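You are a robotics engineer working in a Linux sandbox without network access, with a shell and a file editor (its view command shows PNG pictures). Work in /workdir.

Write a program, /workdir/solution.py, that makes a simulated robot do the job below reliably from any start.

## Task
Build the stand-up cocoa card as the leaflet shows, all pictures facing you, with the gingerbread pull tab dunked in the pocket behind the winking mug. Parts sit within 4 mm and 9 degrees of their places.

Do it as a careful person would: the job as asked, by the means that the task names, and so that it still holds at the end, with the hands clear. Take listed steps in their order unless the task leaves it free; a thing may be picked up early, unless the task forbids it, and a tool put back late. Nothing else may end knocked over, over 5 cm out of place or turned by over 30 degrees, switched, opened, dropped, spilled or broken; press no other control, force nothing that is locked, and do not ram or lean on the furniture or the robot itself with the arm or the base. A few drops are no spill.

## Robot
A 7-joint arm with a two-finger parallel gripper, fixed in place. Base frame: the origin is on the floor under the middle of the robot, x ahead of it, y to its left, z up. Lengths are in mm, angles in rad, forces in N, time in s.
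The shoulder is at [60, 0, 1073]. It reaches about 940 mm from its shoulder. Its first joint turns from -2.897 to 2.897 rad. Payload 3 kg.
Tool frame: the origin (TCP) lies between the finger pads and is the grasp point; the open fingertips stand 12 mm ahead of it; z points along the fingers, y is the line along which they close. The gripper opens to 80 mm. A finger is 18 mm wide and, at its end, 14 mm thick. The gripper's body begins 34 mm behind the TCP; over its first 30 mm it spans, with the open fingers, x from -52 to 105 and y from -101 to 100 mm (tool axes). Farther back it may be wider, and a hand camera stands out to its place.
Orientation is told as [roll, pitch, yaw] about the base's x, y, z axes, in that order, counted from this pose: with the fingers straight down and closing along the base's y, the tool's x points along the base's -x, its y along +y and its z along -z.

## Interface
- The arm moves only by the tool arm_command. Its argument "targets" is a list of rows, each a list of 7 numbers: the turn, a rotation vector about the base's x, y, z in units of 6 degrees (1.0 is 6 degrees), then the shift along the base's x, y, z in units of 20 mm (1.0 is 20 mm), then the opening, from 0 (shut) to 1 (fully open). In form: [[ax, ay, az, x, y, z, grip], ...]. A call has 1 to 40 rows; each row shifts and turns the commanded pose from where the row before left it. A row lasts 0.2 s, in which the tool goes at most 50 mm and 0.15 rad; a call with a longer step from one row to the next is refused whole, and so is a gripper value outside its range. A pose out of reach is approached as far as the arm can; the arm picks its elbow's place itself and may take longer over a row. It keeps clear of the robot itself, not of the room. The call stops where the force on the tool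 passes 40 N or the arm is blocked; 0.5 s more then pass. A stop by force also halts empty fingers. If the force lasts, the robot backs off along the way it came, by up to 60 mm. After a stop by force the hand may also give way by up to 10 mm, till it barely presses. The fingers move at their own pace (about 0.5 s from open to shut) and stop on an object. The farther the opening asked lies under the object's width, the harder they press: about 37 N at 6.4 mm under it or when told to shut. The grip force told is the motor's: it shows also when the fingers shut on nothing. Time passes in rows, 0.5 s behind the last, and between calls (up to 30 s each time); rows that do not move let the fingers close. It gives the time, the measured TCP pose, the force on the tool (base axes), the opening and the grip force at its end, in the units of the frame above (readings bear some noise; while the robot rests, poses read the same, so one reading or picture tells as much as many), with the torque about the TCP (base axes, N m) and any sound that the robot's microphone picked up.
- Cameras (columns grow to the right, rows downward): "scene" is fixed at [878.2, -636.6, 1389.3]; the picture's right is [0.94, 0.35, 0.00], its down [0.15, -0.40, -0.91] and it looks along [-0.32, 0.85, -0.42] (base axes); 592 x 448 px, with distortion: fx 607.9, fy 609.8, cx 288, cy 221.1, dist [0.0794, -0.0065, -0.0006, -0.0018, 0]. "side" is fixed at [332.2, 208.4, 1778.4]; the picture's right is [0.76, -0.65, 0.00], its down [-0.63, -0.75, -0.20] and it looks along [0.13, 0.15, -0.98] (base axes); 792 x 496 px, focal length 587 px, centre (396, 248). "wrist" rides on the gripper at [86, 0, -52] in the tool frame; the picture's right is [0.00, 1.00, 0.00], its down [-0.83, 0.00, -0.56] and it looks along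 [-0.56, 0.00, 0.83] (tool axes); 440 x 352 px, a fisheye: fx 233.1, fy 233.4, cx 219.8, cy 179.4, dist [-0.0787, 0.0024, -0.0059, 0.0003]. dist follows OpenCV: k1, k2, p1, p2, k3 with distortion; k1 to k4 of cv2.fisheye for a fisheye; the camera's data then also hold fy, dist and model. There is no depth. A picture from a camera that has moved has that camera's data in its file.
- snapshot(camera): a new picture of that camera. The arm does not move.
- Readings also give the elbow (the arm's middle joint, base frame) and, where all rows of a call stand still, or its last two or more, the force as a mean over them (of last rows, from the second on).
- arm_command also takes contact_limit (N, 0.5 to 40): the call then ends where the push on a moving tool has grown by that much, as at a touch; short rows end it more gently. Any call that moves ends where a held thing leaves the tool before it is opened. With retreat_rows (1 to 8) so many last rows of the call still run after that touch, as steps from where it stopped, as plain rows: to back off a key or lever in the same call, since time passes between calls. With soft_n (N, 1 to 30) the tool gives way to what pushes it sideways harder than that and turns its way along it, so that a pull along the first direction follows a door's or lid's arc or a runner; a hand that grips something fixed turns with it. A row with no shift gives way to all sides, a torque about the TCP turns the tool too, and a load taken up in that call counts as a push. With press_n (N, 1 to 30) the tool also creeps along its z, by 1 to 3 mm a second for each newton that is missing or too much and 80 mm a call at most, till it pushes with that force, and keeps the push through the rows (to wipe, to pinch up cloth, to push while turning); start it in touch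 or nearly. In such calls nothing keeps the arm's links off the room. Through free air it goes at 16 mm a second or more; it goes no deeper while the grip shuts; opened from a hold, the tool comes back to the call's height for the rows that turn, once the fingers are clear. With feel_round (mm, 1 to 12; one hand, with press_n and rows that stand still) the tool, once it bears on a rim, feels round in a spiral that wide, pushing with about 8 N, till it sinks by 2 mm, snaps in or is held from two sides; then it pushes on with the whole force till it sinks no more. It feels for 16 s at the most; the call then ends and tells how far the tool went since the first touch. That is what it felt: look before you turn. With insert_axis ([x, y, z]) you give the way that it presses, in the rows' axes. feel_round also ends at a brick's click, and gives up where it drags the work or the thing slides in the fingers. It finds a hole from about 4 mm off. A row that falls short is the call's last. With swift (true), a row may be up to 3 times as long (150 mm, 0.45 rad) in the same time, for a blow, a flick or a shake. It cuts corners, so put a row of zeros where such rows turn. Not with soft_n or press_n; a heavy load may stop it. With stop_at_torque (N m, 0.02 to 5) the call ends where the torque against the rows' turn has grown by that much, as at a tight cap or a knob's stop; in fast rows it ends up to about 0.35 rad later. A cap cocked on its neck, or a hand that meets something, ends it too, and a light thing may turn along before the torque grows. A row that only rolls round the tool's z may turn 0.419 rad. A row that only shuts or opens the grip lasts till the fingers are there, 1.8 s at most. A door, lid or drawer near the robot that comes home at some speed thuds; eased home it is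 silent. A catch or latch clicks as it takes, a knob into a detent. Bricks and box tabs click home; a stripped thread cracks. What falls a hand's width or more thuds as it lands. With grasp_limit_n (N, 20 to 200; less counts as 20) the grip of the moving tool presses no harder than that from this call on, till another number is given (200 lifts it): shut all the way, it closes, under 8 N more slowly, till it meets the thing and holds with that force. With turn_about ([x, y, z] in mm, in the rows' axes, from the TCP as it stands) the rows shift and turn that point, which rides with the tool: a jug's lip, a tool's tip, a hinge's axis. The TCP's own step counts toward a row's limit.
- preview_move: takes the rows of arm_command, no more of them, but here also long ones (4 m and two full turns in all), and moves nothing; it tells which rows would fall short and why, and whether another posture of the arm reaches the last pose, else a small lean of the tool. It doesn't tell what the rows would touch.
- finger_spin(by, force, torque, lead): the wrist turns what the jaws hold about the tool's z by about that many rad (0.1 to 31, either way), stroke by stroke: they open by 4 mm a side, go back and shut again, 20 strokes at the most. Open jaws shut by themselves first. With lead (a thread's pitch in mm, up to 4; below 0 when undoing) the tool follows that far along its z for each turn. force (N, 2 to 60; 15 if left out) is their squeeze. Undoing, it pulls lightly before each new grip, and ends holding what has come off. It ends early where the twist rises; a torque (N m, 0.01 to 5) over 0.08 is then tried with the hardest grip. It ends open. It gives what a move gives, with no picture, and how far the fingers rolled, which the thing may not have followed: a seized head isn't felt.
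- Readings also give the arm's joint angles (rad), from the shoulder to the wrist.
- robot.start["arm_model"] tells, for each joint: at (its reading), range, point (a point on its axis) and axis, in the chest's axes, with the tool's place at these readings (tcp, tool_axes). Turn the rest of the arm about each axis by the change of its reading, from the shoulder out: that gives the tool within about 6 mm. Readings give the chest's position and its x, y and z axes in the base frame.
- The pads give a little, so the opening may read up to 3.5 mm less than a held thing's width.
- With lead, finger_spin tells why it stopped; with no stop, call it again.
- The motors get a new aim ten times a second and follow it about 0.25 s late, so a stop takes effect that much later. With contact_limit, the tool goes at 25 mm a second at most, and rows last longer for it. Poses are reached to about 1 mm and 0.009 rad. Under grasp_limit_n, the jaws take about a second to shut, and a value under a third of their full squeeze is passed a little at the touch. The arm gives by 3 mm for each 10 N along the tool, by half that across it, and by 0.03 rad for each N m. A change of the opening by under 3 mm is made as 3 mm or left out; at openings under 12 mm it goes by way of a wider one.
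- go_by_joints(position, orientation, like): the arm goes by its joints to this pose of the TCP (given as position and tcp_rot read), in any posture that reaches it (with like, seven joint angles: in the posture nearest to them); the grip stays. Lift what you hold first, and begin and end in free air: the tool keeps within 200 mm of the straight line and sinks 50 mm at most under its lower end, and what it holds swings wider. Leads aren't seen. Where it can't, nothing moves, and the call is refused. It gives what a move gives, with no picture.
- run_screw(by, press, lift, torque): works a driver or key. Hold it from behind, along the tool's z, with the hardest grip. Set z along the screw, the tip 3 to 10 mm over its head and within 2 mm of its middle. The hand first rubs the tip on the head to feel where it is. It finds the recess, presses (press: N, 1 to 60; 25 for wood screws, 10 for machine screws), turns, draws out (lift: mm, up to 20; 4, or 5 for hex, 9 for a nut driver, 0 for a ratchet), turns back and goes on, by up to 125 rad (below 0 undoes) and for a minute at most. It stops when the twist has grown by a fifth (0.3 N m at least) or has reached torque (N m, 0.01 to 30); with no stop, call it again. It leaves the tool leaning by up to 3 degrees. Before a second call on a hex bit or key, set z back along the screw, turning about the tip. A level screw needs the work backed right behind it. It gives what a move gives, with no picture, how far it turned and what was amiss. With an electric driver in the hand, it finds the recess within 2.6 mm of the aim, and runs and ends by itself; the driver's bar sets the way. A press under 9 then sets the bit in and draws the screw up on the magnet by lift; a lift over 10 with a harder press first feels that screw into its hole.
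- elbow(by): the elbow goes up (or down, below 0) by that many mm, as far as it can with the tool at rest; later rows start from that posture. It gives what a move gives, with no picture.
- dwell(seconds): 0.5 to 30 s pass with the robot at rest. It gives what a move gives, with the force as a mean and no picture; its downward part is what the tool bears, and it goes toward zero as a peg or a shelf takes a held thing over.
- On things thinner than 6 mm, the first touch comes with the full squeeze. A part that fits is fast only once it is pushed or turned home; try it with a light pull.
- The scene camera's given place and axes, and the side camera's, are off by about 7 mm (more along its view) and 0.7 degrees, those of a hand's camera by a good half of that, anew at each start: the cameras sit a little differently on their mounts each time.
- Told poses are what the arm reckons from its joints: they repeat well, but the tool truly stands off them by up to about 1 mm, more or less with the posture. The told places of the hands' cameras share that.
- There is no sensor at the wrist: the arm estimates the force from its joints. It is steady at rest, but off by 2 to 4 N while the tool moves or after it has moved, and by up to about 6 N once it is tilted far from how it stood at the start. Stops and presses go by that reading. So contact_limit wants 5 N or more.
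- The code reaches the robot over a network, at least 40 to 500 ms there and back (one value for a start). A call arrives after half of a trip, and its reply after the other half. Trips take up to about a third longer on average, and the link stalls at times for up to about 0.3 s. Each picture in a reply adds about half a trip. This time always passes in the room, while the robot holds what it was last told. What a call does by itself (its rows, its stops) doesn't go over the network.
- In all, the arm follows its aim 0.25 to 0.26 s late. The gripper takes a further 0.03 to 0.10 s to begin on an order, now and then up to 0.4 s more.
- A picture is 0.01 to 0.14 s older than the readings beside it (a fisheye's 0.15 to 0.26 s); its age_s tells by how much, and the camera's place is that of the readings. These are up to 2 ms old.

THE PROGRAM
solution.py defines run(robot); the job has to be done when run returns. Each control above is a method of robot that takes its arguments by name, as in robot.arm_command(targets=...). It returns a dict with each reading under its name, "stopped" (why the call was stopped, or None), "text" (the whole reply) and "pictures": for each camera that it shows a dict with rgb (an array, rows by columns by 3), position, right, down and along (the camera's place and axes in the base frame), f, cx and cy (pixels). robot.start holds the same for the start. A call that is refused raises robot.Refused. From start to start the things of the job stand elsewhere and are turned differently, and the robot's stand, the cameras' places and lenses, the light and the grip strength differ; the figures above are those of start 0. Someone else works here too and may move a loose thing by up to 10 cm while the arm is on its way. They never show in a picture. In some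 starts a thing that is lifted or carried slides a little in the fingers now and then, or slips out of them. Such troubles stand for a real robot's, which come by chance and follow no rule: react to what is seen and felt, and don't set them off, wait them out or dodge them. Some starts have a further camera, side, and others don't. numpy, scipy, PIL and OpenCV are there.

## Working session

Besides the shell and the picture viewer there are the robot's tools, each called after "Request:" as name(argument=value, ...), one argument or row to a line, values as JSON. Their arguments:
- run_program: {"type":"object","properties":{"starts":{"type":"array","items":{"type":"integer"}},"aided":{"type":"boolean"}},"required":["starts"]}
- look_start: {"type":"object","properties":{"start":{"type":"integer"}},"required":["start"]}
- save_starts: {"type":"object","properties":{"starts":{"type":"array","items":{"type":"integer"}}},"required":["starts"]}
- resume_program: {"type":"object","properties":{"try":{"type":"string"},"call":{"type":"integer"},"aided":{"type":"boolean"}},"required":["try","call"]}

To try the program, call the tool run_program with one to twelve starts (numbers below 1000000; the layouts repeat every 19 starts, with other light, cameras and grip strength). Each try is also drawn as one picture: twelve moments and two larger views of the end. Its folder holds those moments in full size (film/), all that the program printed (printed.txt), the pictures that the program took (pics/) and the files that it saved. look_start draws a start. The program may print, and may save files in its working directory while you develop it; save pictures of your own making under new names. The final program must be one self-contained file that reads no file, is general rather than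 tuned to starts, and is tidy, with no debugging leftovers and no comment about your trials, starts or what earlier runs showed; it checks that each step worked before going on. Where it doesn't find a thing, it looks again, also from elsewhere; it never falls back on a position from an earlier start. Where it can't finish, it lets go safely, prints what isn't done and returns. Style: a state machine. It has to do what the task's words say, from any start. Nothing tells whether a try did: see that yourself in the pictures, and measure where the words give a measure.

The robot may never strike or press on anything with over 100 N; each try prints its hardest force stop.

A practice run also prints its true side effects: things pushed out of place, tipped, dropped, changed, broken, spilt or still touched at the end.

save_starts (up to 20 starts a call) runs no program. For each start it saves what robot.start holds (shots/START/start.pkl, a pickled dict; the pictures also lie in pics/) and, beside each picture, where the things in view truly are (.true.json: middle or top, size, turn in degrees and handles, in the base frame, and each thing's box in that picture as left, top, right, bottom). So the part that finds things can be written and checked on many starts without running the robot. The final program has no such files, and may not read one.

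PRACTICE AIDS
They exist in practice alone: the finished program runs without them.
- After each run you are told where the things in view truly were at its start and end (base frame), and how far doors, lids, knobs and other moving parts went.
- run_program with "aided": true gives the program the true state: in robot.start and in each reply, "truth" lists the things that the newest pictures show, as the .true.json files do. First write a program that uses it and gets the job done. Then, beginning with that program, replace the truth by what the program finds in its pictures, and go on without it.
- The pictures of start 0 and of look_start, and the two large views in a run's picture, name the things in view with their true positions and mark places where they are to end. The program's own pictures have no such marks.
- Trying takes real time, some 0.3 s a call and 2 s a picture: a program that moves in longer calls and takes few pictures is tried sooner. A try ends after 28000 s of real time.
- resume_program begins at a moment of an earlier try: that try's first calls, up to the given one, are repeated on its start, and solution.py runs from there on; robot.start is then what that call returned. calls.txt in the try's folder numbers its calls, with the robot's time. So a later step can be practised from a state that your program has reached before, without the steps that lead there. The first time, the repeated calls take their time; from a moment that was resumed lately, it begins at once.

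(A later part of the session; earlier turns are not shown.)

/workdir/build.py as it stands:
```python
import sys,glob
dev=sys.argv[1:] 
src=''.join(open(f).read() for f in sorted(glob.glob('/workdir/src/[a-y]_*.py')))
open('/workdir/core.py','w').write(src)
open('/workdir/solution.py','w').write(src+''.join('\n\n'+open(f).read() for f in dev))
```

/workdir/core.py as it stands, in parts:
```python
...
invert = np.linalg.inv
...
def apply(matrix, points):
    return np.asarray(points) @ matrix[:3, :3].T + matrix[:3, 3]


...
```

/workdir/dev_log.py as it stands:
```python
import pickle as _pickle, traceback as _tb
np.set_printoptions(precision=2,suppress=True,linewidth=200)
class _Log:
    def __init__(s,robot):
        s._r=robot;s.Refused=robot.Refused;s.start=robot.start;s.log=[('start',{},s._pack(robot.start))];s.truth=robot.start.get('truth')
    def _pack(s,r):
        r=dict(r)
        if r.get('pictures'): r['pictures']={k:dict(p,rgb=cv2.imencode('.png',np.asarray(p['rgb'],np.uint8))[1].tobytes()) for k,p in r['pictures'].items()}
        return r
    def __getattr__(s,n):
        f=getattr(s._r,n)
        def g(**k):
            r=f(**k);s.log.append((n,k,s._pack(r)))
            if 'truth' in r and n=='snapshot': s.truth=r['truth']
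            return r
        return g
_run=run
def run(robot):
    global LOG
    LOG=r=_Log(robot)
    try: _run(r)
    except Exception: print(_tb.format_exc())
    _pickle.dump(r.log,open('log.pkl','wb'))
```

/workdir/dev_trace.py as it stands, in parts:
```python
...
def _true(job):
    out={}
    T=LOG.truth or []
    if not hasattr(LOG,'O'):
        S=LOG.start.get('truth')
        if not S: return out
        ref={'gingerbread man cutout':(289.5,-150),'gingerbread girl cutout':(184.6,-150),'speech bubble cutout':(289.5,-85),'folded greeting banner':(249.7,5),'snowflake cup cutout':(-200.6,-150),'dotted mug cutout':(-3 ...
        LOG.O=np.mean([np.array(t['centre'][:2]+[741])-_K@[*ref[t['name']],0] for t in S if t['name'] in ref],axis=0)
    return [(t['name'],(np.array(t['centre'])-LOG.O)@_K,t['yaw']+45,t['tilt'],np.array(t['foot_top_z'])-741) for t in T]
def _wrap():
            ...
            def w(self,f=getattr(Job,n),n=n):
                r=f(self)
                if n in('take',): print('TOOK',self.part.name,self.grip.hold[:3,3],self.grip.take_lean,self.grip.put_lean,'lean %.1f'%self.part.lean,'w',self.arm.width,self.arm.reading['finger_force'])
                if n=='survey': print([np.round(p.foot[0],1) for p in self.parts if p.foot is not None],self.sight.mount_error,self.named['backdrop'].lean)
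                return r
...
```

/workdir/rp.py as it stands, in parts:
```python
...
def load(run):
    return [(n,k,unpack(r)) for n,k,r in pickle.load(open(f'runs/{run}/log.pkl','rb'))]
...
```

```bash
cd /workdir && cat src/f_arm.py src/g_plan.py src/h_job.py
```

```text
# --------------------------------------------------------------------------------------------
# The arm
# --------------------------------------------------------------------------------------------

class Arm:
    """Moves the tool in straight lines between poses of the base frame."""

    def __init__(self, robot):
        self.robot = robot
        self.reading = robot.start
        self.aim = self.pose
        self.opening = self.width
        self.shoulder = np.add(robot.start["chest position"], robot.start["arm_model"]["point"][1])

    @property
    def pose(self):
        rotation = Rotation.from_euler("xyz", self.reading["tcp_rot"]).as_matrix()
        return pose(self.reading["position"], rotation @ np.diag([-1.0, 1.0, -1.0]))

    @property
    def width(self):
        return self.reading["width"]

    def move(self, target, opening=None, pace=35.0, rest=0, **options):
        """Goes at pace mm a row, then rests for some rows. Tells whether it got there."""
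        if opening is not None:
            self.opening = opening
        swing = Rotation.from_matrix(target[:3, :3] @ self.aim[:3, :3].T).as_rotvec()
        shift = target[:3, 3] - self.aim[:3, 3]
        count = min(int(max(np.linalg.norm(shift) / pace, np.linalg.norm(swing) / 0.12)) + 1, 40 - rest)
        grip = min(self.opening / 80, 1.0)
        row = np.r_[np.degrees(swing) / 6 / count, shift / 20 / count, grip].tolist()
        self.reading = self.robot.arm_command(targets=[row] * count + [[0] * 6 + [grip]] * rest, **options)
        arrived = not self.reading["stopped"] and np.linalg.norm((self.pose - target)[:3, 3]) < 5
        self.aim = target if arrived else self.pose
        return arrived

    def set_grip(self, opening, **options):
        self.move(self.aim, opening, rest=3, **options)

    def view(self, camera="wrist"):
        return View(self.robot.snapshot(camera=camera)["pictures"][camera], self.width)

    def slack(self, tool):
        """How many mm short of full stretch the arm is with the tool at this pose."""
        wrist = apply(tool, (0, 0, -207)) - self.shoulder
        along = wrist @ tool[:3, 2]
        return 719 - np.hypot(np.sqrt(wrist @ wrist - along ** 2) - 88, along)


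# --------------------------------------------------------------------------------------------
# Planning grips and ways
# --------------------------------------------------------------------------------------------

@dataclass
class Grip:
    hold: np.ndarray    # the tool's pose in the part's frame
    take_lean: float    # how the part leans as it is drawn out
    put_lean: float     # and as it is put in


def taking_opening(part, hold, lean):
    """An opening that goes round the part as it leans now, for a grip at another lean."""
    aside = (part.height - part.pivot) * abs(np.radians(part.lean - lean))
    return part.thickness + 10 + 2 * aside


class Room:
    """What the hand has to keep clear of, and how far the arm reaches; in the kit's frame."""

    def __init__(self, arm, kit, parts):
        self.arm, self.kit = arm, kit
        tops = [mesh(np.linspace(left, right, int((right - left) / 6) + 2),
                     np.linspace(front, back, int((back - front) / 6) + 2), [top]).reshape(-1, 3)
                for left, right, front, back, _, top in FIXTURES]
        self.points = np.vstack(tops + [apply(part.pose, part.points()) for part in parts])

    def slack(self, tool):
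        return self.arm.slack(self.kit @ tool)

    def reachable(self, tool):
        """The pose, leaned towards the robot about the fingertips if it's too far as it is."""
        for lean in range(0, 31):
            leaned = pose(tool[:3, 3], turn("x", lean) @ tool[:3, :3])
            if self.slack(leaned) > 7:
                break
        return leaned

    def clearance(self, frame, blocks):
        """How far blocks, given in a frame, stay from everything."""
        corners = apply(frame, blocks[:, list(itertools.product((0, 1), (2, 3), (4, 5)))])
        points = apply(invert(frame), self.points)
        for axis in (2, 0, 1):
            points = points[(points[:, axis] > blocks[:, 2 * axis].min() - 13)
                            & (points[:, axis] < blocks[:, 2 * axis + 1].max() + 13)]
        return min(gap(points, blocks) - 1, corners[..., 2].min(), 12)

    def hand_clearance(self, tool, opening, astride=False):
        """Astride lets something other than the part stand between the fingers."""
        between = [] if astride else [(-9, 9, -opening / 2, opening / 2, -7, 12)]
        return self.clearance(tool, np.vstack([hand_blocks(opening)] + between))

    def way(self, start, end, opening, part=None, hold=None):
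        """Poses to go up to, across to and down to, with the hand and the part that it holds."""
        def clear(tool):
            if part is not None:
                low, high = part.bounds
                lowest = -6 if part.rides else -16
                block = [low[0], high[0], -part.thickness / 2, part.thickness / 2, lowest, high[1]]
                if self.clearance(tool @ invert(hold), np.array([block])) < 10:
                    return False
            return self.hand_clearance(tool, opening) > 10

        count = int(np.linalg.norm((end - start)[:3, 3]) / 15) + 8
        for height in np.arange(max(start[2, 3], end[2, 3]), 400, 10):
            up, over = (self.reachable(shifted(tool, (0, 0, height - tool[2, 3]))) for tool in (start, end))
            if all(clear(blend(up, over, share)) for share in np.linspace(0, 1, count)):
                break
        return [up, over, end]

    def plan_grip(self, part, goal):
        """The best grip that takes the part from where it stands to the goal, or None."""
        def strain(hold, foot, lean, opening):
            tool = part.pose_at(foot, lean) @ hold
            slack = min(self.slack(tool), self.slack(shifted(tool, (0, 0, part.sunk + 10))))
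            clearance = self.hand_clearance(tool, opening, part.rides) if slack > 4 else 0
            if clearance < 1:
                return np.inf
            return (lean / 6) ** 2 + 3 * (max(14 - slack, 0) / 10) ** 2 + 3 * (max(4.5 - clearance, 0) / 3.5) ** 2

        def best_lean(hold, foot, opening_for):
            best = np.inf, 0.0
            for lean in (0.0, 1.5, 3.0, 4.0, 5.0, 6.0):
                if (lean / 6) ** 2 < best[0]:
                    best = min(best, (strain(hold, foot, lean, opening_for(lean)), lean))
            return best

        best_cost, best = 14.0, None
        own = part.rim()
        for cost, hold in grip_choices(part):
            if cost >= best_cost:
                break
            if gap(apply(invert(hold), own), hand_blocks(0)[-3:]) < 4:
                continue
            taking, take_lean = best_lean(hold, part.foot, lambda lean: taking_opening(part, hold, lean))
            if cost + taking < best_cost:
                putting, put_lean = best_lean(hold, goal, lambda lean: part.thickness + 8)
                if cost + taking + putting < best_cost:
                    best_cost, best = cost + taking + putting, Grip(hold, take_lean, put_lean)
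        return best


def grip_choices(part):
    """Lists (cost, tool's pose in the part's frame): first those that hold well and stand straight."""
    low, high = part.bounds
    across = np.linspace(low[0] - 4, high[0] + 4, min(int((high[0] - low[0]) / 3) + 3, 25))
    places = mesh(across, np.arange(high[1] - 15, high[1] + 7, 1.0)).reshape(-1, 2)
    pad = mesh(np.arange(-7.5, 7.6, 1.5), [0], np.arange(-5, 11.1, 1.6)).reshape(-1, 3)
    choices = []
    for tilt in (0, 6, -6, 12, -12, 18, 24, 30, 36, 43, 50):
        spots = places[:, None] + apply(hand_pose((0, 0, 0), tilt), pad)[:, ::2]
        area, area_if_slid = (2.4 * part.covers(spots + (0, slide)).sum(axis=1) for slide in (0, 7))
        costs = (5 * np.maximum(1 - area / 170, 0) + 3 * np.maximum(1 - area_if_slid / 110, 0)
                 + abs(tilt) / 20 + np.abs(places[:, 0]) / 60 + (high[1] - places[:, 1]) / 100)
        choices += [(cost, hand_pose((u, 0, z), tilt))
                    for cost, (u, z) in zip(costs[area > 45], places[area > 45])]
    return sorted(choices, key=lambda choice: choice[0])


# --------------------------------------------------------------------------------------------
# The job
# --------------------------------------------------------------------------------------------

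class State(Enum):
    LOCATE = auto()
    SURVEY = auto()
    CHOOSE = auto()
    TAKE = auto()
    CARRY = auto()
    PUT = auto()
    CHECK = auto()
    RESEAT = auto()
    INSPECT = auto()
    DONE = auto()


class Stuck(Exception):
    """The job can't go on."""


class Job:
    def __init__(self, robot):
        self.arm = Arm(robot)
        self.start_views = [View(picture, self.arm.width) for picture in robot.start["pictures"].values()]
        self.sight = Sight(invert(self.arm.pose) @ View(robot.start["pictures"]["wrist"]).told)
        self.calibration = []       # the views that the camera's mount is fitted to
        self.parts = leaflet_parts()
        self.named = {part.name: part for part in self.parts}
        self.placed = []
        self.part = self.goal = self.grip = None
        self.holding = False
        self.drift = np.zeros(6)    # how the tool truly stands off its told pose
        self.trim = np.eye(4)       # what an aim needs on top for the tool truly to get there
        self.tries = {}

    def count(self, what, limit):
        self.tries[what] = self.tries.get(what, 0) + 1
        if self.tries[what] > limit:
            raise Stuck(f"{what} didn't work in {limit} tries")

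    # ---- moving and looking --------------------------------------------------------------

    @property
    def here(self):
        return invert(self.sight.kit) @ self.arm.pose @ nudge(self.drift)

    def standing(self, without=None):
        return [part for part in self.parts if part.foot is not None and part is not without]

    def room(self, without=None):
        return Room(self.arm, self.sight.kit, self.standing(self.part if self.holding else without))

    def go(self, target, opening=None, **options):
        return self.arm.move(self.sight.kit @ target @ self.trim, opening, **options)

    def travel(self, target, opening=None):
        """Goes over everything to a pose; the opening changes on the way across."""
        self.trim, self.drift = np.eye(4), np.zeros(6)
        start = invert(self.sight.kit) @ self.arm.aim
        cargo = (self.part, self.grip.hold) if self.holding else ()
        way = self.room().way(start, target, max(self.arm.width, opening or 0), *cargo)
        for waypoint, previous in zip(way, [start] + way):
            if np.abs(waypoint - previous).max() > 0.02 or waypoint is way[1]:
                arrived = self.go(waypoint, None if waypoint is way[0] else opening, rest=1)
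                if self.holding and not self.holds():
                    return
                if not arrived:
                    print("short", waypoint[:3, 3], self.here[:3, 3], self.arm.reading["stopped"])

    def look(self):
        """A view from where the tool stands, fitted to the kit."""
        view = self.arm.view()
        blocks = [part.block() for part in self.standing(self.part if self.holding else None)]
        if self.holding:
            points = apply(self.here @ invert(self.grip.hold), self.part.rim())
            blocks.append(np.column_stack([points.min(axis=0), points.max(axis=0)]).ravel())
        view.screens = grown(blocks, 3)
        view.agreement = self.sight.fit([view], (5, 3, 2), calibrate=False)
        self.drift = view.drift
        return view

    def look_from_front(self, u, v, z):
        room = self.room()
        tool = room.reachable(hand_pose((u, v - 15, z), lean=15, yaw=-90))
        while room.hand_clearance(tool, 80) < 11:
            tool = room.reachable(shifted(tool, (0, -3, 5)))
        self.travel(tool, 80)
        return self.look()

    def look_from_above(self, part):
        """Measures how the part leans. Tells whether it was seen."""
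        room = self.room()
        tool = room.reachable(hand_pose(part.foot + (-15, -8, part.height + 28)))
        while room.hand_clearance(tool, 40) < 11:
            tool = room.reachable(shifted(tool, (0, 0, 5)))
        self.travel(tool, 40)
        return self.take_lean(self.look(), part)

    def take_lean(self, view, part):
        lean = measure_lean(self.sight, view, part)
        if lean is not None and not part.rides:
            part.lean = lean
        return lean is not None

    def align(self, target, point):
        """Brings a point that rides with the tool to where it is when the tool is at the target."""
        for _ in range(4):
            self.trim = invert(self.here) @ invert(self.sight.kit) @ self.arm.aim
            miss = np.abs(apply(self.here, point) - apply(target, point))
            if (miss < (0.6, 0.35, 1.0)).all():
                break
            self.go(target, rest=1)

    def holds(self):
        return abs(self.arm.width - self.part.thickness + 0.4) < 1.3

    # ---- states --------------------------------------------------------------------------

    def locate(self):
        """Finds the kit roughly in the first pictures, then well from above."""
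        sight, views = self.sight, self.start_views
        sight.kit, score = search_board(views, [view.told for view in views], (400, 0), 900,
                                        np.arange(600, 901, 20), np.arange(-180, 180, 5), 10)
        views = []
        for position, yaw in (((-190, -70, 230), -90), ((190, -90, 230), -90), ((-40, -70, 230), 0)):
            self.go(hand_pose(position, yaw=yaw), 80 if yaw else 22, rest=1)
            views.append(self.arm.view())
        sight.find_fingers(views)
        yaw = np.degrees(np.arctan2(sight.kit[1, 0], sight.kit[0, 0]))
        sight.kit, score = search_board(views, [view.told @ nudge(sight.mount_error) for view in views],
                                        sight.kit[:2, 3], 60, sight.kit[2, 3] + np.arange(-60, 61, 5),
                                        yaw + np.arange(-6, 6.1, 1.5), 4)
        if sight.fit(views, (6, 4, 3, 2), calibrate=True) < 0.5:
            raise Stuck("the kit wasn't found")
        self.calibration = views
        return State.SURVEY

    def survey(self):
        """Finds the parts that still stand in the racks."""
        def row(rack, z, offsets, back_off=0, height=112):
            u, v = np.mean(rack[:2]), np.mean(rack[2:4])
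            return rack[0], rack[1], v, z, [self.look_from_front(u + du, v - back_off, height) for du in offsets]

        backdrop, banner = self.named["backdrop"], self.named["banner"]
        groups = [([backdrop], [row(BACKDROP_RACK, BACKDROP_RACK[5], [0], 65, 150)]),
                  ([part for part in self.parts if not part.long],
                   [row(rack, rack[5], (-55, 55)) for rack in CARD_RACKS]),
                  ([banner], [row(BANNER_BLADE, BANNER_BLADE[5] - banner.sunk, [0], 20)])]
        views = [view for _, rows in groups for *_, row_views in rows for view in row_views]
        self.sight.fit(self.calibration + views, (4, 3, 2), calibrate=True)
        for parts, rows in groups:
            parts = [part for part in parts if part not in self.placed]
            if parts:
                find_parts(self.sight, rows, parts)
        missing = [part.name for part in self.parts if part.foot is None]
        if missing:
            raise Stuck("not found: " + ", ".join(missing))
        self.look_from_above(backdrop)
        return State.CHOOSE

    def choose(self):
        waiting = [part for part in self.parts if part not in self.placed]
        if not waiting:
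            return State.INSPECT
        self.part = waiting[0]
        self.goal = np.array(self.part.place, float)
        return State.TAKE

    def close_on_part(self):
        """Lowers the fingers round the part and shuts them. Tells whether they hold it."""
        part = self.part
        tool = part.pose_at(part.foot, self.grip.take_lean) @ self.grip.hold
        up = turn("x", self.grip.take_lean)[:, 2]
        hover = shifted(tool, up * (part.height - self.grip.hold[2, 3] + 22))
        self.travel(hover, taking_opening(part, self.grip.hold, self.grip.take_lean))
        if not self.take_lean(self.look(), part):
            return False
        if part.face is None:
            learn_face(self.sight, part)
        self.arm.opening = taking_opening(part, self.grip.hold, self.grip.take_lean)
        self.arm.set_grip(self.arm.opening)
        self.align(hover, (0, 0, 0))
        self.go(tool, pace=6, contact_limit=7)
        self.align(tool, (0, 0, 0))
        self.arm.set_grip(0, grasp_limit_n=20 if part.rides else 30)
        self.hold = invert(part.pose_at(part.foot, self.grip.take_lean)) @ self.here
        return self.holds()

    def take(self):
        part = self.part
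        self.count(f"taking the {part.name}", 4)
        self.grip = self.room(without=part).plan_grip(part, self.goal)
        if self.grip is None:
            raise Stuck(f"the {part.name} is out of reach")
        if not self.close_on_part():
            raise Stuck("no grip")
        self.grip.hold = shifted(self.grip.hold, (self.hold - self.grip.hold)[:3, 3] * (1, 0, 1))
        self.holding = True
        up = turn("x", self.grip.take_lean)[:, 2]
        self.arm.move(shifted(self.arm.aim, self.sight.kit[:3, :3] @ up * (part.sunk + 8)), pace=6)
        return State.CARRY

    def home(self, height, aside=(0, 0, 0)):
        """The tool's pose with the held part so high above its goal, along its lean."""
        home = self.part.pose_at(self.goal, self.grip.put_lean)
        return shifted(home @ self.grip.hold, home[:3, 2] * height + aside)

    def mouth(self):
        """How far the opening that the part goes into lies off the straight way to its goal."""
        part = self.part
        leading = apply(self.home(part.sunk) @ invert(self.grip.hold), (0, 0, 0 if part.rides else -9.5))
        if part.name == "pull tab":
            mug = self.named["winking mug"]
            return (apply(mug.pose, (0, 3.5, 38)) - leading) * (1, 1, 0)
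        if part.name == "banner":
            backdrop = self.named["backdrop"]
            return (apply(backdrop.pose, (0, -0.5, backdrop.height)) - leading) * (0, 1, 0)
        return (self.goal - leading) * (0, 1, 0)

    def carry(self):
        if self.holds():
            self.travel(self.home(self.part.sunk + 12, self.mouth()))
        if not self.holds():
            raise Stuck(f"the {self.part.name} slipped out of the fingers")
        return State.PUT

    def put(self):
        part, mouth = self.part, self.mouth()
        leading = apply(invert(self.grip.hold), (0, 0, 0 if part.rides else -9.5))
        for aside in ((0, 0), (0, 0.8), (0, -0.8), (1.5, 0), (-1.5, 0)):
            aside = mouth + (*aside, 0)
            self.look()
            self.align(self.home(part.sunk + 12, aside), leading)
            if self.go(self.home(part.sunk - 5, aside), pace=3, contact_limit=6):
                self.go(self.home(0.5, aside * (1, 0, 0)), pace=3, contact_limit=6)
            left = (self.here - self.home(0))[2, 3]
            print("   put", part.name, aside, "left %.1f" % left, self.arm.reading["stopped"])
            if left < part.sunk - 3.5:
                break
            self.go(self.home(part.sunk + 12, aside), pace=6)
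        else:
            raise Stuck(f"the {part.name} doesn't go in")
        self.goal[0] += aside[0]
        self.let_go(max(left, 0.5))
        return State.CHECK

    def let_go(self, height):
        """Loosens the grip, steadies the part upright, and leaves it."""
        part = self.part
        tool = self.home(height)
        self.go(tool, pace=3)
        self.arm.set_grip(part.thickness + 3.5)
        upright = part.pose_at(self.goal, 0) @ self.grip.hold
        tool = shifted(tool, (0, (upright - tool)[1, 3], 0))
        self.align(tool, (0, 0, 0))
        self.holding = False
        part.foot, part.lean = self.goal.copy(), 0.0
        self.arm.set_grip(part.thickness + 8)
        self.go(shifted(tool, (0, 0, part.height - self.grip.hold[2, 3] + 26)), pace=8)

    def measure(self, part):
        """Looks at the part from the front. Gives how far (u, z) it is off and how well it matched."""
        view = self.look_from_front(*part.foot + (0, 0, part.height / 2 + 65))
        blocks = [other.block() for other in self.standing(without=part)]
        return match_face(self.sight, view, part, blocks)

    def check(self):
        part = self.part
        self.arm.set_grip(24)
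        seen = self.take_lean(self.look(), part)
        (du, dz), score = self.measure(part)
        print("   check", part.name, seen, "lean %.1f du %.1f dz %.1f score %.2f" % (part.lean, du, dz, score))
        part.foot[0] += du
        if part not in self.placed:
            self.placed.append(part)
        if part.name == "backdrop" and abs(part.lean) > 2:
            return State.RESEAT
        return State.CHOOSE

    def reseat(self):
        part = self.part
        self.count(f"seating the {part.name}", 4)
        self.grip = self.room(without=part).plan_grip(part, self.goal)
        self.close_on_part()
        self.let_go(0)
        return State.CHECK

    def inspect(self):
        self.look_from_above(self.named["backdrop"])
        print("   final lean", self.named["backdrop"].lean)
        return State.DONE

    def leave(self):
        self.travel(hand_pose((0, -170, 230)), 40)

    def run(self):
        state = State.LOCATE
        try:
            while state is not State.DONE:
                state = getattr(self, state.name.lower())()
        except Stuck as reason:
            print("Not done:", reason)
        self.leave()


def run(robot):
    Job(robot).run()
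```

```bash
cd /workdir && python3 - <<'E'
s=open('dev_trace.py').read()
s=s.replace("if not hasattr(LOG,'O'):","if 'O' not in LOG.__dict__:")
s=s.replace("[np.round(p.foot[0],1) for p","[round(float(p.foot[0]),1) for p")
open('dev_trace.py','w').write(s)
E
python3 build.py dev_trace.py dev_log.py; cat rp.py lib.py; ls runs
```

```text
from core import *
import pickle,time
from lib import save,grid,K
np.set_printoptions(precision=2,suppress=True,linewidth=200)
def unpack(r):
    r=dict(r)
    if r.get('pictures'): r['pictures']={k:dict(p,rgb=cv2.imdecode(np.frombuffer(p['rgb'],np.uint8),1)) for k,p in r['pictures'].items()}
    return r
def load(run):
    return [(n,k,unpack(r)) for n,k,r in pickle.load(open(f'runs/{run}/log.pkl','rb'))]
def survey(run):
    L=load(run);st=L[0][2]
    class Rb: start=st
    arm=Arm(Rb);vs=[];w=80
    for n,k,r in L[1:]:
        if n=='snapshot': vs.append(View(r['pictures']['wrist'],w))
        elif 'width' in r: w=r['width']
    views=[View(p,80) for p in st['pictures'].values()]
    S=Sight(invert(arm.pose)@View(st['pictures']['wrist']).told)
    S.kit,sc=search_board(views,[v.told for v in views],(400,0),900,np.arange(700,801,20),[-45],10)
    S.find_fingers(vs[:3])
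    S.kit,sc2=search_board(vs[:3],[v.told@nudge(S.mount_error) for v in vs],S.kit[:2,3],60,S.kit[2,3]+np.arange(-60,61,5),[-45],4)
    S.fit(vs[:3],(6,4,3,2),True);S.fit(vs,(4,3,2),True)
    return S,vs
if __name__=='__main__':
    D={}
    for s in (3,9,11,13,16,2):
        t=time.time();D[s]=survey(f'007_start{s}');print(time.time()-t)
        print(np.array([v.drift for v in D[s][1]]).T)
    pickle.dump(D,open('sv.pkl','wb'))
import numpy as np, cv2, json, pickle
from scipy.spatial.transform import Rotation as Rot
np.set_printoptions(precision=2,suppress=True,linewidth=200)
R0=np.diag([-1.,1,-1])
K=Rot.from_euler('z',-45,degrees=True).as_matrix()
def loadpic(path):
    d=json.load(open(path.replace('.png','.json')))
    d={k:(np.array(v) if isinstance(v,list) else v) for k,v in d.items()}
    d['rgb']=cv2.imread(path)[:,:,::-1].copy()
    return d
def camR(c): 
    M=np.array([c['right'],c['down'],c['along']]); u,s,vt=np.linalg.svd(M); return u@vt
def proj(c,P):
    q=(np.asarray(P,float)-c['position'])@camR(c).T
    x,y,z=q[...,0],q[...,1],q[...,2]
    k=c.get('dist',np.zeros(5)); fy=c.get('fy',c['f'])
    if c.get('model')=='fisheye':
        r=np.hypot(x,y)+1e-12; t=np.arctan2(r,z); t2=t*t
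        s=t*(1+t2*(k[0]+t2*(k[1]+t2*(k[2]+t2*k[3]))))/r
        a,b=x*s,y*s
    else:
        x=x/z;y=y/z;r2=x*x+y*y;s=1+r2*(k[0]+r2*(k[1]+r2*k[4]))
        a=x*s+2*k[2]*x*y+k[3]*(r2+2*x*x);b=y*s+k[2]*(r2+2*y*y)+2*k[3]*x*y
    return np.stack([c['f']*a+c['cx'],fy*b+c['cy']],-1)
def ray(c,px):
    px=np.asarray(px,float); k=c.get('dist',np.zeros(5)); fy=c.get('fy',c['f'])
    a=(px[...,0]-c['cx'])/c['f'];b=(px[...,1]-c['cy'])/fy
    if c.get('model')=='fisheye':
        r=np.hypot(a,b)+1e-12;t=r.copy()
        for _ in range(30):
            t2=t*t;t=np.minimum(r/(1+t2*(k[0]+t2*(k[1]+t2*(k[2]+t2*k[3])))),1.5)
        d=np.stack([a/r*np.sin(t),b/r*np.sin(t),np.cos(t)],-1)
    else:
        x,y=a.copy(),b.copy()
        for _ in range(20):
            r2=x*x+y*y;s=1+r2*(k[0]+r2*(k[1]+r2*k[4]))
            x=(a-2*k[2]*x*y-k[3]*(r2+2*x*x))/s;y=(b-k[2]*(r2+2*y*y)-2*k[3]*x*y)/s
        d=np.stack([x,y,np.ones_like(x)],-1);d/=np.linalg.norm(d,axis=-1,keepdims=True)
    return d@camR(c)
def tri(cs,pxs):
    A=np.zeros((3,3));b=np.zeros(3)
    for c,p in zip(cs,pxs):
        d=ray(c,p);M=np.eye(3)-np.outer(d,d);A+=M;b+=M@c['position']
    return np.linalg.solve(A,b)
def warp(c,org,ex,ey,w,h,res):
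    X,Y=np.meshgrid(np.arange(int(w/res))*res,np.arange(int(h/res))*res)
    P=np.asarray(org)+X[...,None]*np.asarray(ex)+Y[...,None]*np.asarray(ey)
    m=proj(c,P).astype(np.float32)
    return cv2.remap(c['rgb'],m[...,0],m[...,1],cv2.INTER_CUBIC)
def save(path,rgb): cv2.imwrite(path,np.clip(rgb,0,255).astype(np.uint8)[:,:,::-1])
def grid(ims,n):
    ims=list(ims)
    while len(ims)%n: ims.append(np.zeros_like(ims[0]))
    return np.vstack([np.hstack(ims[i:i+n]) for i in range(0,len(ims),n)])
002_start6
003_start0
004_start0
005_start0
006_start0
007_start11
007_start13
007_start16
007_start2
007_start3
007_start9
008_start11
008_start9
```

Request:
run_program(
  starts=[9,11],
  aided=true,
)

```text
start 9: the program ran to its end; ended at 78 s after 37 calls; force stops 0; side effects: none; picture: runs/009_start9/film.png
truly, at the start (base frame, mm): gingerbread man cutout middle [658.0, 205.0, 764.0], turned -45.0 degrees; tree biscuit cutout middle [630.0, 324.0, 767.0], turned -45.0 degrees; gingerbread girl cutout middle [583.0, 279.0, 766.0], turned -45.0 degrees; candy cane cutout middle [737.0, 218.0, 773.0], turned -45.0 degrees; snowflake cup cutout middle [311.0, 552.0, 770.0], turned -45.0 degrees; marshmallow cup cutout middle [219.0, 644.0, 770.0], turned -45.0 degrees; candy cane cutout middle [618.0, 244.0, 773.0], turned -45.0 degrees; cream topped mug cutout middle [376.0, 600.0, 777.0], turned -45.0 degrees; dotted mug cutout middle [270.0, 706.0, 773.0], turned -45.0 degrees; winking mug cutout middle [327.0, 655.0, 773.0], turned -45.0 degrees; speech bubble cutout middle [704.0, 251.0, 784.0], turned -45.0 degrees; gingerbread pull tab middle [665.0, 287.0, 784.0], turned -45.0 degrees; snowflake backdrop middle [397.0, 723.0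, 795.0], turned -45.0 degrees; folded greeting banner middle [739.0, 343.0, 773.0], turned -45.0 degrees
truly, at the end (base frame, mm): gingerbread man cutout middle [658.0, 205.0, 764.0], turned -45.0 degrees; tree biscuit cutout middle [630.0, 324.0, 767.0], turned -45.0 degrees; gingerbread girl cutout middle [583.0, 279.0, 766.0], turned -45.0 degrees; candy cane cutout middle [737.0, 218.0, 773.0], turned -45.0 degrees; snowflake cup cutout middle [311.0, 552.0, 770.0], turned -45.0 degrees; marshmallow cup cutout middle [219.0, 644.0, 770.0], turned -45.0 degrees; candy cane cutout middle [618.0, 244.0, 773.0], turned -45.0 degrees; cream topped mug cutout middle [376.0, 600.0, 777.0], turned -45.0 degrees; dotted mug cutout middle [270.0, 706.0, 773.0], turned -45.0 degrees; winking mug cutout middle [327.0, 655.0, 773.0], turned -45.0 degrees; speech bubble cutout middle [704.0, 251.0, 784.0], turned -45.0 degrees; gingerbread pull tab middle [665.0, 287.0, 784.0], turned -45.0 degrees; snowflake backdrop middle [397.0, 723.0, 795.0], turned -45.0 degrees; folded greeting banner middle [739.0, 343.0, 773.0], turned -45.0 degrees; green project board middle [530.0, 488.0, 755.0], turned -45.0 degrees; stepped card base middle [559.0, 516.0, 762.0], turned -45.0 degrees
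  look #9 t28 agree 0.72 [-259.84  -46.32  149.06] drift [ 0.48 -0.13  0.37] 
  look #12 t32 agree 0.61 [-319.03 -166.44  111.31] drift [0.52 0.   0.31] 
  look #14 t34 agree 0.68 [-209.81 -166.55  111.5 ] drift [0.52 0.03 0.21] 
  look #16 t37 agree 0.57 [-320.44  -86.73  111.03] drift [ 0.36 -0.01  0.33] 
  look #18 t39 agree 0.66 [-209.45  -86.66  111.08] drift [0.61 0.08 0.21] 
  look #20 t43 agree 0.78 [ 210.27 -101.92  111.39] drift [ 0.78  0.33 -0.05] 
  look #22 t46 agree 0.70 [ 320.87 -102.1   111.02] drift [0.87 0.04 0.21] 
  look #24 t48 agree 0.75 [ 210.18 -167.75  111.61] drift [ 1.    0.35 -0.03] 
  look #26 t50 agree 0.74 [ 320.67 -167.8   112.02] drift [1.12 0.23 0.04] 
  look #28 t53 agree 0.70 [250.07 -32.36 110.91] drift [0.89 0.04 0.11] 
  look #31 t61 agree 0.88 [-274.61   26.44  132.07] drift [ 1.04 -1.54 -0.09] 
[289.4, 184.4, 184.5, -200.1, -330.1, 340.0, 237.1, -185.0, -335.2, -258.8, 237.0, 289.4, -260.5, 249.8] [ 1.3   3.9  12.27 -8.63  9.6  -3.58] 3.872747843202389
  look #34 t72 agree 0.78 [ 290.05 -155.98   64.34] drift [ 0.66 -1.65 -0.09] stand true-est [ 0.48  0.12 -0.25] yaw 0 tilt 0
Not done: no grip
END gingerbread man  [ 289.86 -149.88   23.  ] 0.0 0 [ 3. 43.]
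END tree biscuit cut [185.91 -85.53  26.  ] 0.0 0 [ 3. 48.]
END gingerbread girl [ 184.5  -150.58   25.  ] 0.0 0 [ 3. 46.]
END candy cane cutou [336.53 -84.82  32.  ] 0.0 0 [ 3. 61.]
END snowflake cup cu [-200.87 -149.88   29.  ] 0.0 0 [ 3. 54.]
END marshmallow cup  [-330.98 -149.88   29.  ] 0.0 0 [ 3. 54.]
END candy cane cutou [ 234.   -150.58   32.  ] 0.0 0 [ 3. 61.]
END cream topped mug [-188.85  -69.97   36.  ] 0.0 0 [ 3. 69.]
END dotted mug cutou [-338.76  -69.97   32.  ] 0.0 0 [ 3. 60.]
END winking mug cuto [-262.39  -65.73   32.  ] 0.0 3 [ 3. 61.]
END speech bubble cu [289.86 -84.82  43.  ] 0.0 0 [ 3. 83.]
END gingerbread pull [236.83 -86.94  43.  ] 0.0 3 [ 3. 83.]
END snowflake backdr [-260.98   31.85   54.  ] 0.0 4 [  4. 105.]
END folded greeting  [249.55   4.98  32.  ] 0.0 0 [22. 42.]
END green project bo [ -0.76 -40.27  14.  ] 0.0 0 [-11.  40.]
END stepped card bas [-0.06  0.03 21.  ] 0.0 0 [ 0. 42.]
.
.
.
.
.
.
.
.
.
.
.
.
.
.
.
.
.
.
.
.
.
.
.
.
.
.
.
.
.
.

start 11: the program ran to its end; ended at 109 s after 72 calls; force stops 0; side effects: none; picture: runs/009_start11/film.png
truly, at the start (base frame, mm): gingerbread man cutout middle [658.0, -7.0, 764.0], turned -45.0 degrees; tree biscuit cutout middle [630.0, 112.0, 767.0], turned -45.0 degrees; gingerbread girl cutout middle [583.0, 67.0, 766.0], turned -45.0 degrees; candy cane cutout middle [737.0, 5.0, 773.0], turned -45.0 degrees; snowflake cup cutout middle [311.0, 340.0, 770.0], turned -45.0 degrees; marshmallow cup cutout middle [219.0, 432.0, 770.0], turned -45.0 degrees; candy cane cutout middle [618.0, 32.0, 773.0], turned -45.0 degrees; cream topped mug cutout middle [376.0, 388.0, 777.0], turned -45.0 degrees; dotted mug cutout middle [270.0, 494.0, 773.0], turned -45.0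 degrees; winking mug cutout middle [327.0, 443.0, 773.0], turned -45.0 degrees; speech bubble cutout middle [704.0, 39.0, 784.0], turned -45.0 degrees; gingerbread pull tab middle [665.0, 75.0, 784.0], turned -45.0 degrees; snowflake backdrop middle [397.0, 511.0, 795.0], turned -45.0 degrees; folded greeting banner middle [739.0, 131.0, 773.0], turned -45.0 degrees; stepped card base middle [559.0, 304.0, 762.0], turned -45.0 degrees; green project board middle [530.0, 276.0, 755.0], turned -45.0 degrees
truly, at the end (base frame, mm): gingerbread man cutout middle [481.0, 328.0, 765.0], turned -45.0 degrees; tree biscuit cutout middle [583.0, 191.0, 763.0], turned -45.0 degrees; gingerbread girl cutout middle [583.0, 67.0, 766.0], turned -45.0 degrees; candy cane cutout middle [737.0, 5.0, 773.0], turned -45.0 degrees; snowflake cup cutout middle [311.0, 340.0, 770.0], turned -45.0 degrees; marshmallow cup cutout middle [219.0, 432.0, 770.0], turned -45.0 degrees; candy cane cutout middle [618.0, 32.0, 773.0], turned -45.0 degrees; cream topped mug cutout middle [376.0, 388.0, 777.0], turned -45.0 degrees; dotted mug cutout middle [270.0, 494.0, 773.0], turned -45.0 degrees; winking mug cutout middle [327.0, 443.0, 773.0], turned -45.0 degrees; speech bubble cutout middle [704.0, 39.0, 784.0], turned -45.0 degrees; gingerbread pull tab middle [664.0, 75.0, 784.0], turned -45.0 degrees; snowflake backdrop middle [397.0, 510.0, 795.0], turned -45.0 degrees; folded greeting banner middle [739.0, 131.0, 773.0], turned -45.0 degrees; stepped card base middle [559.0, 304.0, 762.0], turned -45.0 degrees; green project board middle [530.0, 276.0, 755.0], turned -45.0 degrees
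k #22 t37 agree 0.71 [ 319.76 -101.27  111.04] drift [0.26 0.87 0.4 ] 
  look #24 t38 agree 0.72 [ 210.21 -166.99  111.55] drift [0.54 0.14 0.21] 
  look #26 t40 agree 0.73 [ 320.15 -167.28  111.02] drift [0.74 0.3  0.4 ] 
  look #28 t42 agree 0.71 [249.69 -31.66 110.83] drift [0.52 0.32 0.55] 
  look #31 t49 agree 0.88 [-274.55   26.3   132.3 ] drift [1.69 0.04 0.07] 
[289.4, 184.6, 184.6, -200.1, -330.0, 339.9, 237.0, -185.0, -334.9, -259.0, 237.5, 289.2, -260.5, 249.8] [ 2.43 -3.35  0.76  4.85  5.97  1.37] 3.842498917112348
  look #34 t60 agree 0.84 [ 289.54 -156.25   64.13] drift [ 0.84  0.01 -0.16] stand true-est [ 0.51  0.12 -0.25] yaw 0 tilt 0
TOOK gingerbread man [-0.52  0.   33.58] 6.0 0.0 lean -0.3 w 1.6 22.0
  look #42 t70 agree 0.84 [-72.19 -37.15  69.23] drift [ 1.19 -0.84 -0.16] HELD true-est [-0.42  0.36  0.11] yaw 0 tilt 0
   put gingerbread man [0. 0. 0.] left 0.0 None
  look #51 t80 agree 0.86 [-71.84 -39.05  70.45] drift [ 1.05 -0.42 -0.18] stand true-est [-0.18 -0.15 -0.25] yaw 0 tilt 0
  look #54 t85 agree 0.92 [-73.37 -52.43  93.92] drift [-0.3   0.2   0.13] stand true-est [-0.18 -0.22 -0.25] yaw 0 tilt 0
   check gingerbread man True lean -0.2 du -0.2 dz 0.3 score 0.81
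  look #57 t92 agree 0.88 [184.74 -85.55  69.63] drift [ 1.3  -0.57  0.22] stand true-est [-0.18 -0.53  0.25] yaw 0 tilt 0
TOOK tree biscuit [-0.13  0.   31.13] 0.0 3.0 lean 0.0 w 1.9 22.4
Not done: the tree biscuit slipped out of the fingers
END gingerbread man  [-72.18 -38.15  24.  ] 0.0 0 [ 5. 44.]
END tree biscuit cut [ 96.82 -62.9   22.  ] 0.0 0 [ 0. 44.]
END gingerbread girl [ 184.5  -150.58   25.  ] 0.0 0 [ 3. 46.]
END candy cane cutou [337.23 -85.53  32.  ] 0.0 0 [ 3. 61.]
END snowflake cup cu [-200.87 -149.88   29.  ] 0.0 0 [ 3. 54.]
END marshmallow cup  [-330.98 -149.88   29.  ] 0.0 0 [ 3. 54.]
END candy cane cutou [ 234.   -150.58   32.  ] 0.0 0 [ 3. 61.]
END cream topped mug [-188.85  -69.97   36.  ] 0.0 0 [ 3. 69.]
END dotted mug cutou [-338.76  -69.97   32.  ] 0.0 0 [ 3. 60.]
END winking mug cuto [-262.39  -65.73   32.  ] 0.0 3 [ 3. 61.]
END speech bubble cu [289.86 -84.82  43.  ] 0.0 0 [ 3. 83.]
END gingerbread pull [236.12 -87.65  43.  ] 0.0 4 [ 3. 83.]
END snowflake backdr [-260.27   31.14   54.  ] 0.0 4 [  4. 105.]
END folded greeting  [249.55   4.98  32.  ] 0.0 0 [22. 42.]
END stepped card bas [-0.06  0.03 21.  ] 0.0 0 [ 0. 42.]
END green project bo [ -0.76 -40.27  14.  ] 0.0 0 [-11.  40.]
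.
.
.
.
.
.
.
.
.
.
.
.
.
.
.
.
.
.
.
.
.
.
.
.
.
.
.
.
.
.
```

```bash
cd /workdir && cat > lg.py <<'E'
import sys
from rp import *
L=load(sys.argv[1]);a=int(sys.argv[2]);b=int(sys.argv[3]) if len(sys.argv)>3 else len(L)
kit,mount,me=pickle.load(open(f'runs/{sys.argv[1]}/cal.pkl','rb'))
for i in range(a,min(b,len(L))):
    n,k,r=L[i]
    if n=='snapshot': print(i,'snap',k);continue
    T=np.array(k.get('targets',[[0]*7]))
    print(i,n[:4],'rows',len(T),'g%.1f'%(T[-1,6]*80),{a:b for a,b in k.items() if a!='targets'},'t%.1f'%r['t'],apply(invert(kit),r['position']),'F',np.array(r['contact_force'])@kit[:3,:3],'w',r['width'],r['finger_force'],r['stopped'] or '', [l for l in r['text'].split('\n') if 'sound' in l or 'heard' in l or 'left' in l])
E
python3 lg.py 009_start9 30; python3 lg.py 009_start11 55; cat runs/009_start11/calls.txt | tail -20
```

```text
30 arm_ rows 17 g40.0 {} t61.1 [-275.65   24.89  131.98] F [-0.42 -1.56  0.6 ] w 40.0 0.0  []
31 snap {'camera': 'wrist'}
32 arm_ rows 18 g19.3 {} t70.7 [ 289.96 -157.61  132.48] F [-0.35 -0.78  0.3 ] w 19.0 0.0  []
33 arm_ rows 3 g19.3 {} t72.1 [ 289.4  -157.61   64.08] F [-0.07 -0.92 -0.3 ] w 19.0 0.0  []
34 snap {'camera': 'wrist'}
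35 arm_ rows 6 g19.3 {} t74.6 [ 289.11 -157.76  229.78] F [ 0.14 -1.27 -0.5 ] w 19.0 0.1  []
36 arm_ rows 10 g40.0 {} t77.4 [   0.55 -171.93  230.18] F [ 0.57 -1.84 -0.2 ] w 40.0 0.0  []
37 snap {'camera': 'scene'}
55 arm_ rows 15 g12.0 {} t91.5 [183.07 -85.77  94.17] F [-0.  -1.7 -1.2] w 12.1 0.0  []
56 arm_ rows 2 g12.0 {} t92.4 [183.42 -86.13  69.57] F [ 0.92 -1.49 -0.4 ] w 12.1 0.1  []
57 snap {'camera': 'wrist'}
58 arm_ rows 4 g12.0 {} t93.9 [183.35 -86.2   69.67] F [ 0.71 -1.56 -0.6 ] w 12.1 0.2  []
59 arm_ rows 2 g12.0 {} t94.9 [182.86 -84.85  69.67] F [ 1.48 -1.49 -0.7 ] w 12.1 0.2  []
60 arm_ rows 2 g12.0 {} t95.8 [183.07 -86.2   70.87] F [ 2.19 -0.35 -0.8 ] w 12.1 0.1  []
61 arm_ rows 2 g12.0 {} t96.8 [183.14 -84.86  69.57] F [ 2.33 -0.64 -1.1 ] w 12.1 0.0  []
62 arm_ rows 2 g12.0 {} t97.7 [183.28 -86.13  69.67] F [ 2.83  0.42 -0.8 ] w 12.1 0.0  []
63 arm_ rows 5 g12.0 {'contact_limit': 7} t99.3 [183.35 -86.34  43.87] F [1.34 0.35 0.1 ] w 12.1 0.0  []
64 arm_ rows 2 g12.0 {} t100.2 [183.21 -84.78  44.07] F [ 2.12 -0.57 -0.3 ] w 12.1 0.0  []
65 arm_ rows 2 g12.0 {} t101.2 [183.14 -86.13  44.07] F [1.41 0.71 0.7 ] w 12.1 0.1  []
66 arm_ rows 2 g12.0 {} t102.1 [183.07 -85.92  44.07] F [1.27 0.57 0.  ] w 12.1 0.0  []
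67 arm_ rows 4 g0.0 {'grasp_limit_n': 30} t103.7 [183.14 -85.99  44.07] F [ 1.2   0.07 -0.1 ] w 1.9 22.0  []
68 arm_ rows 3 g0.0 {} t104.8 [183.21 -85.21  61.67] F [ 0.35 -0.07 -0.8 ] w 1.9 22.4  []
69 arm_ rows 2 g0.0 {} t105.8 [183.   -85.42  76.37] F [ 0.14 -1.13 -0.9 ] w 1.9 22.0  []
70 arm_ rows 7 g0.0 {} t107.3 [ 31.76 -50.52  76.67] F [ 1.63 -1.63  0.2 ] w 0.0 16.2 stopped in row 5: the held thing left the tool; the commanded pose is now the measured one ['stopped in row 5: the held thing left the tool; the commanded pose is now the measured one']
71 arm_ rows 6 g0.0 {} t109.0 [ 31.55 -50.74 229.87] F [ 0.21 -0.07 -1.1 ] w 0.0 16.2  []
72 snap {'camera': 'scene'}
53 84.8 s arm_command
54 84.8 s snapshot
55 91.5 s arm_command
56 92.4 s arm_command
57 92.5 s snapshot
58 93.9 s arm_command
59 94.9 s arm_command
60 95.8 s arm_command
61 96.8 s arm_command
62 97.7 s arm_command
63 99.3 s arm_command
64 100.2 s arm_command
65 101.2 s arm_command
66 102.1 s arm_command
67 103.7 s arm_command
68 104.8 s arm_command
69 105.8 s arm_command
70 107.3 s arm_command
71 109.0 s arm_command
72 109.1 s snapshot
```

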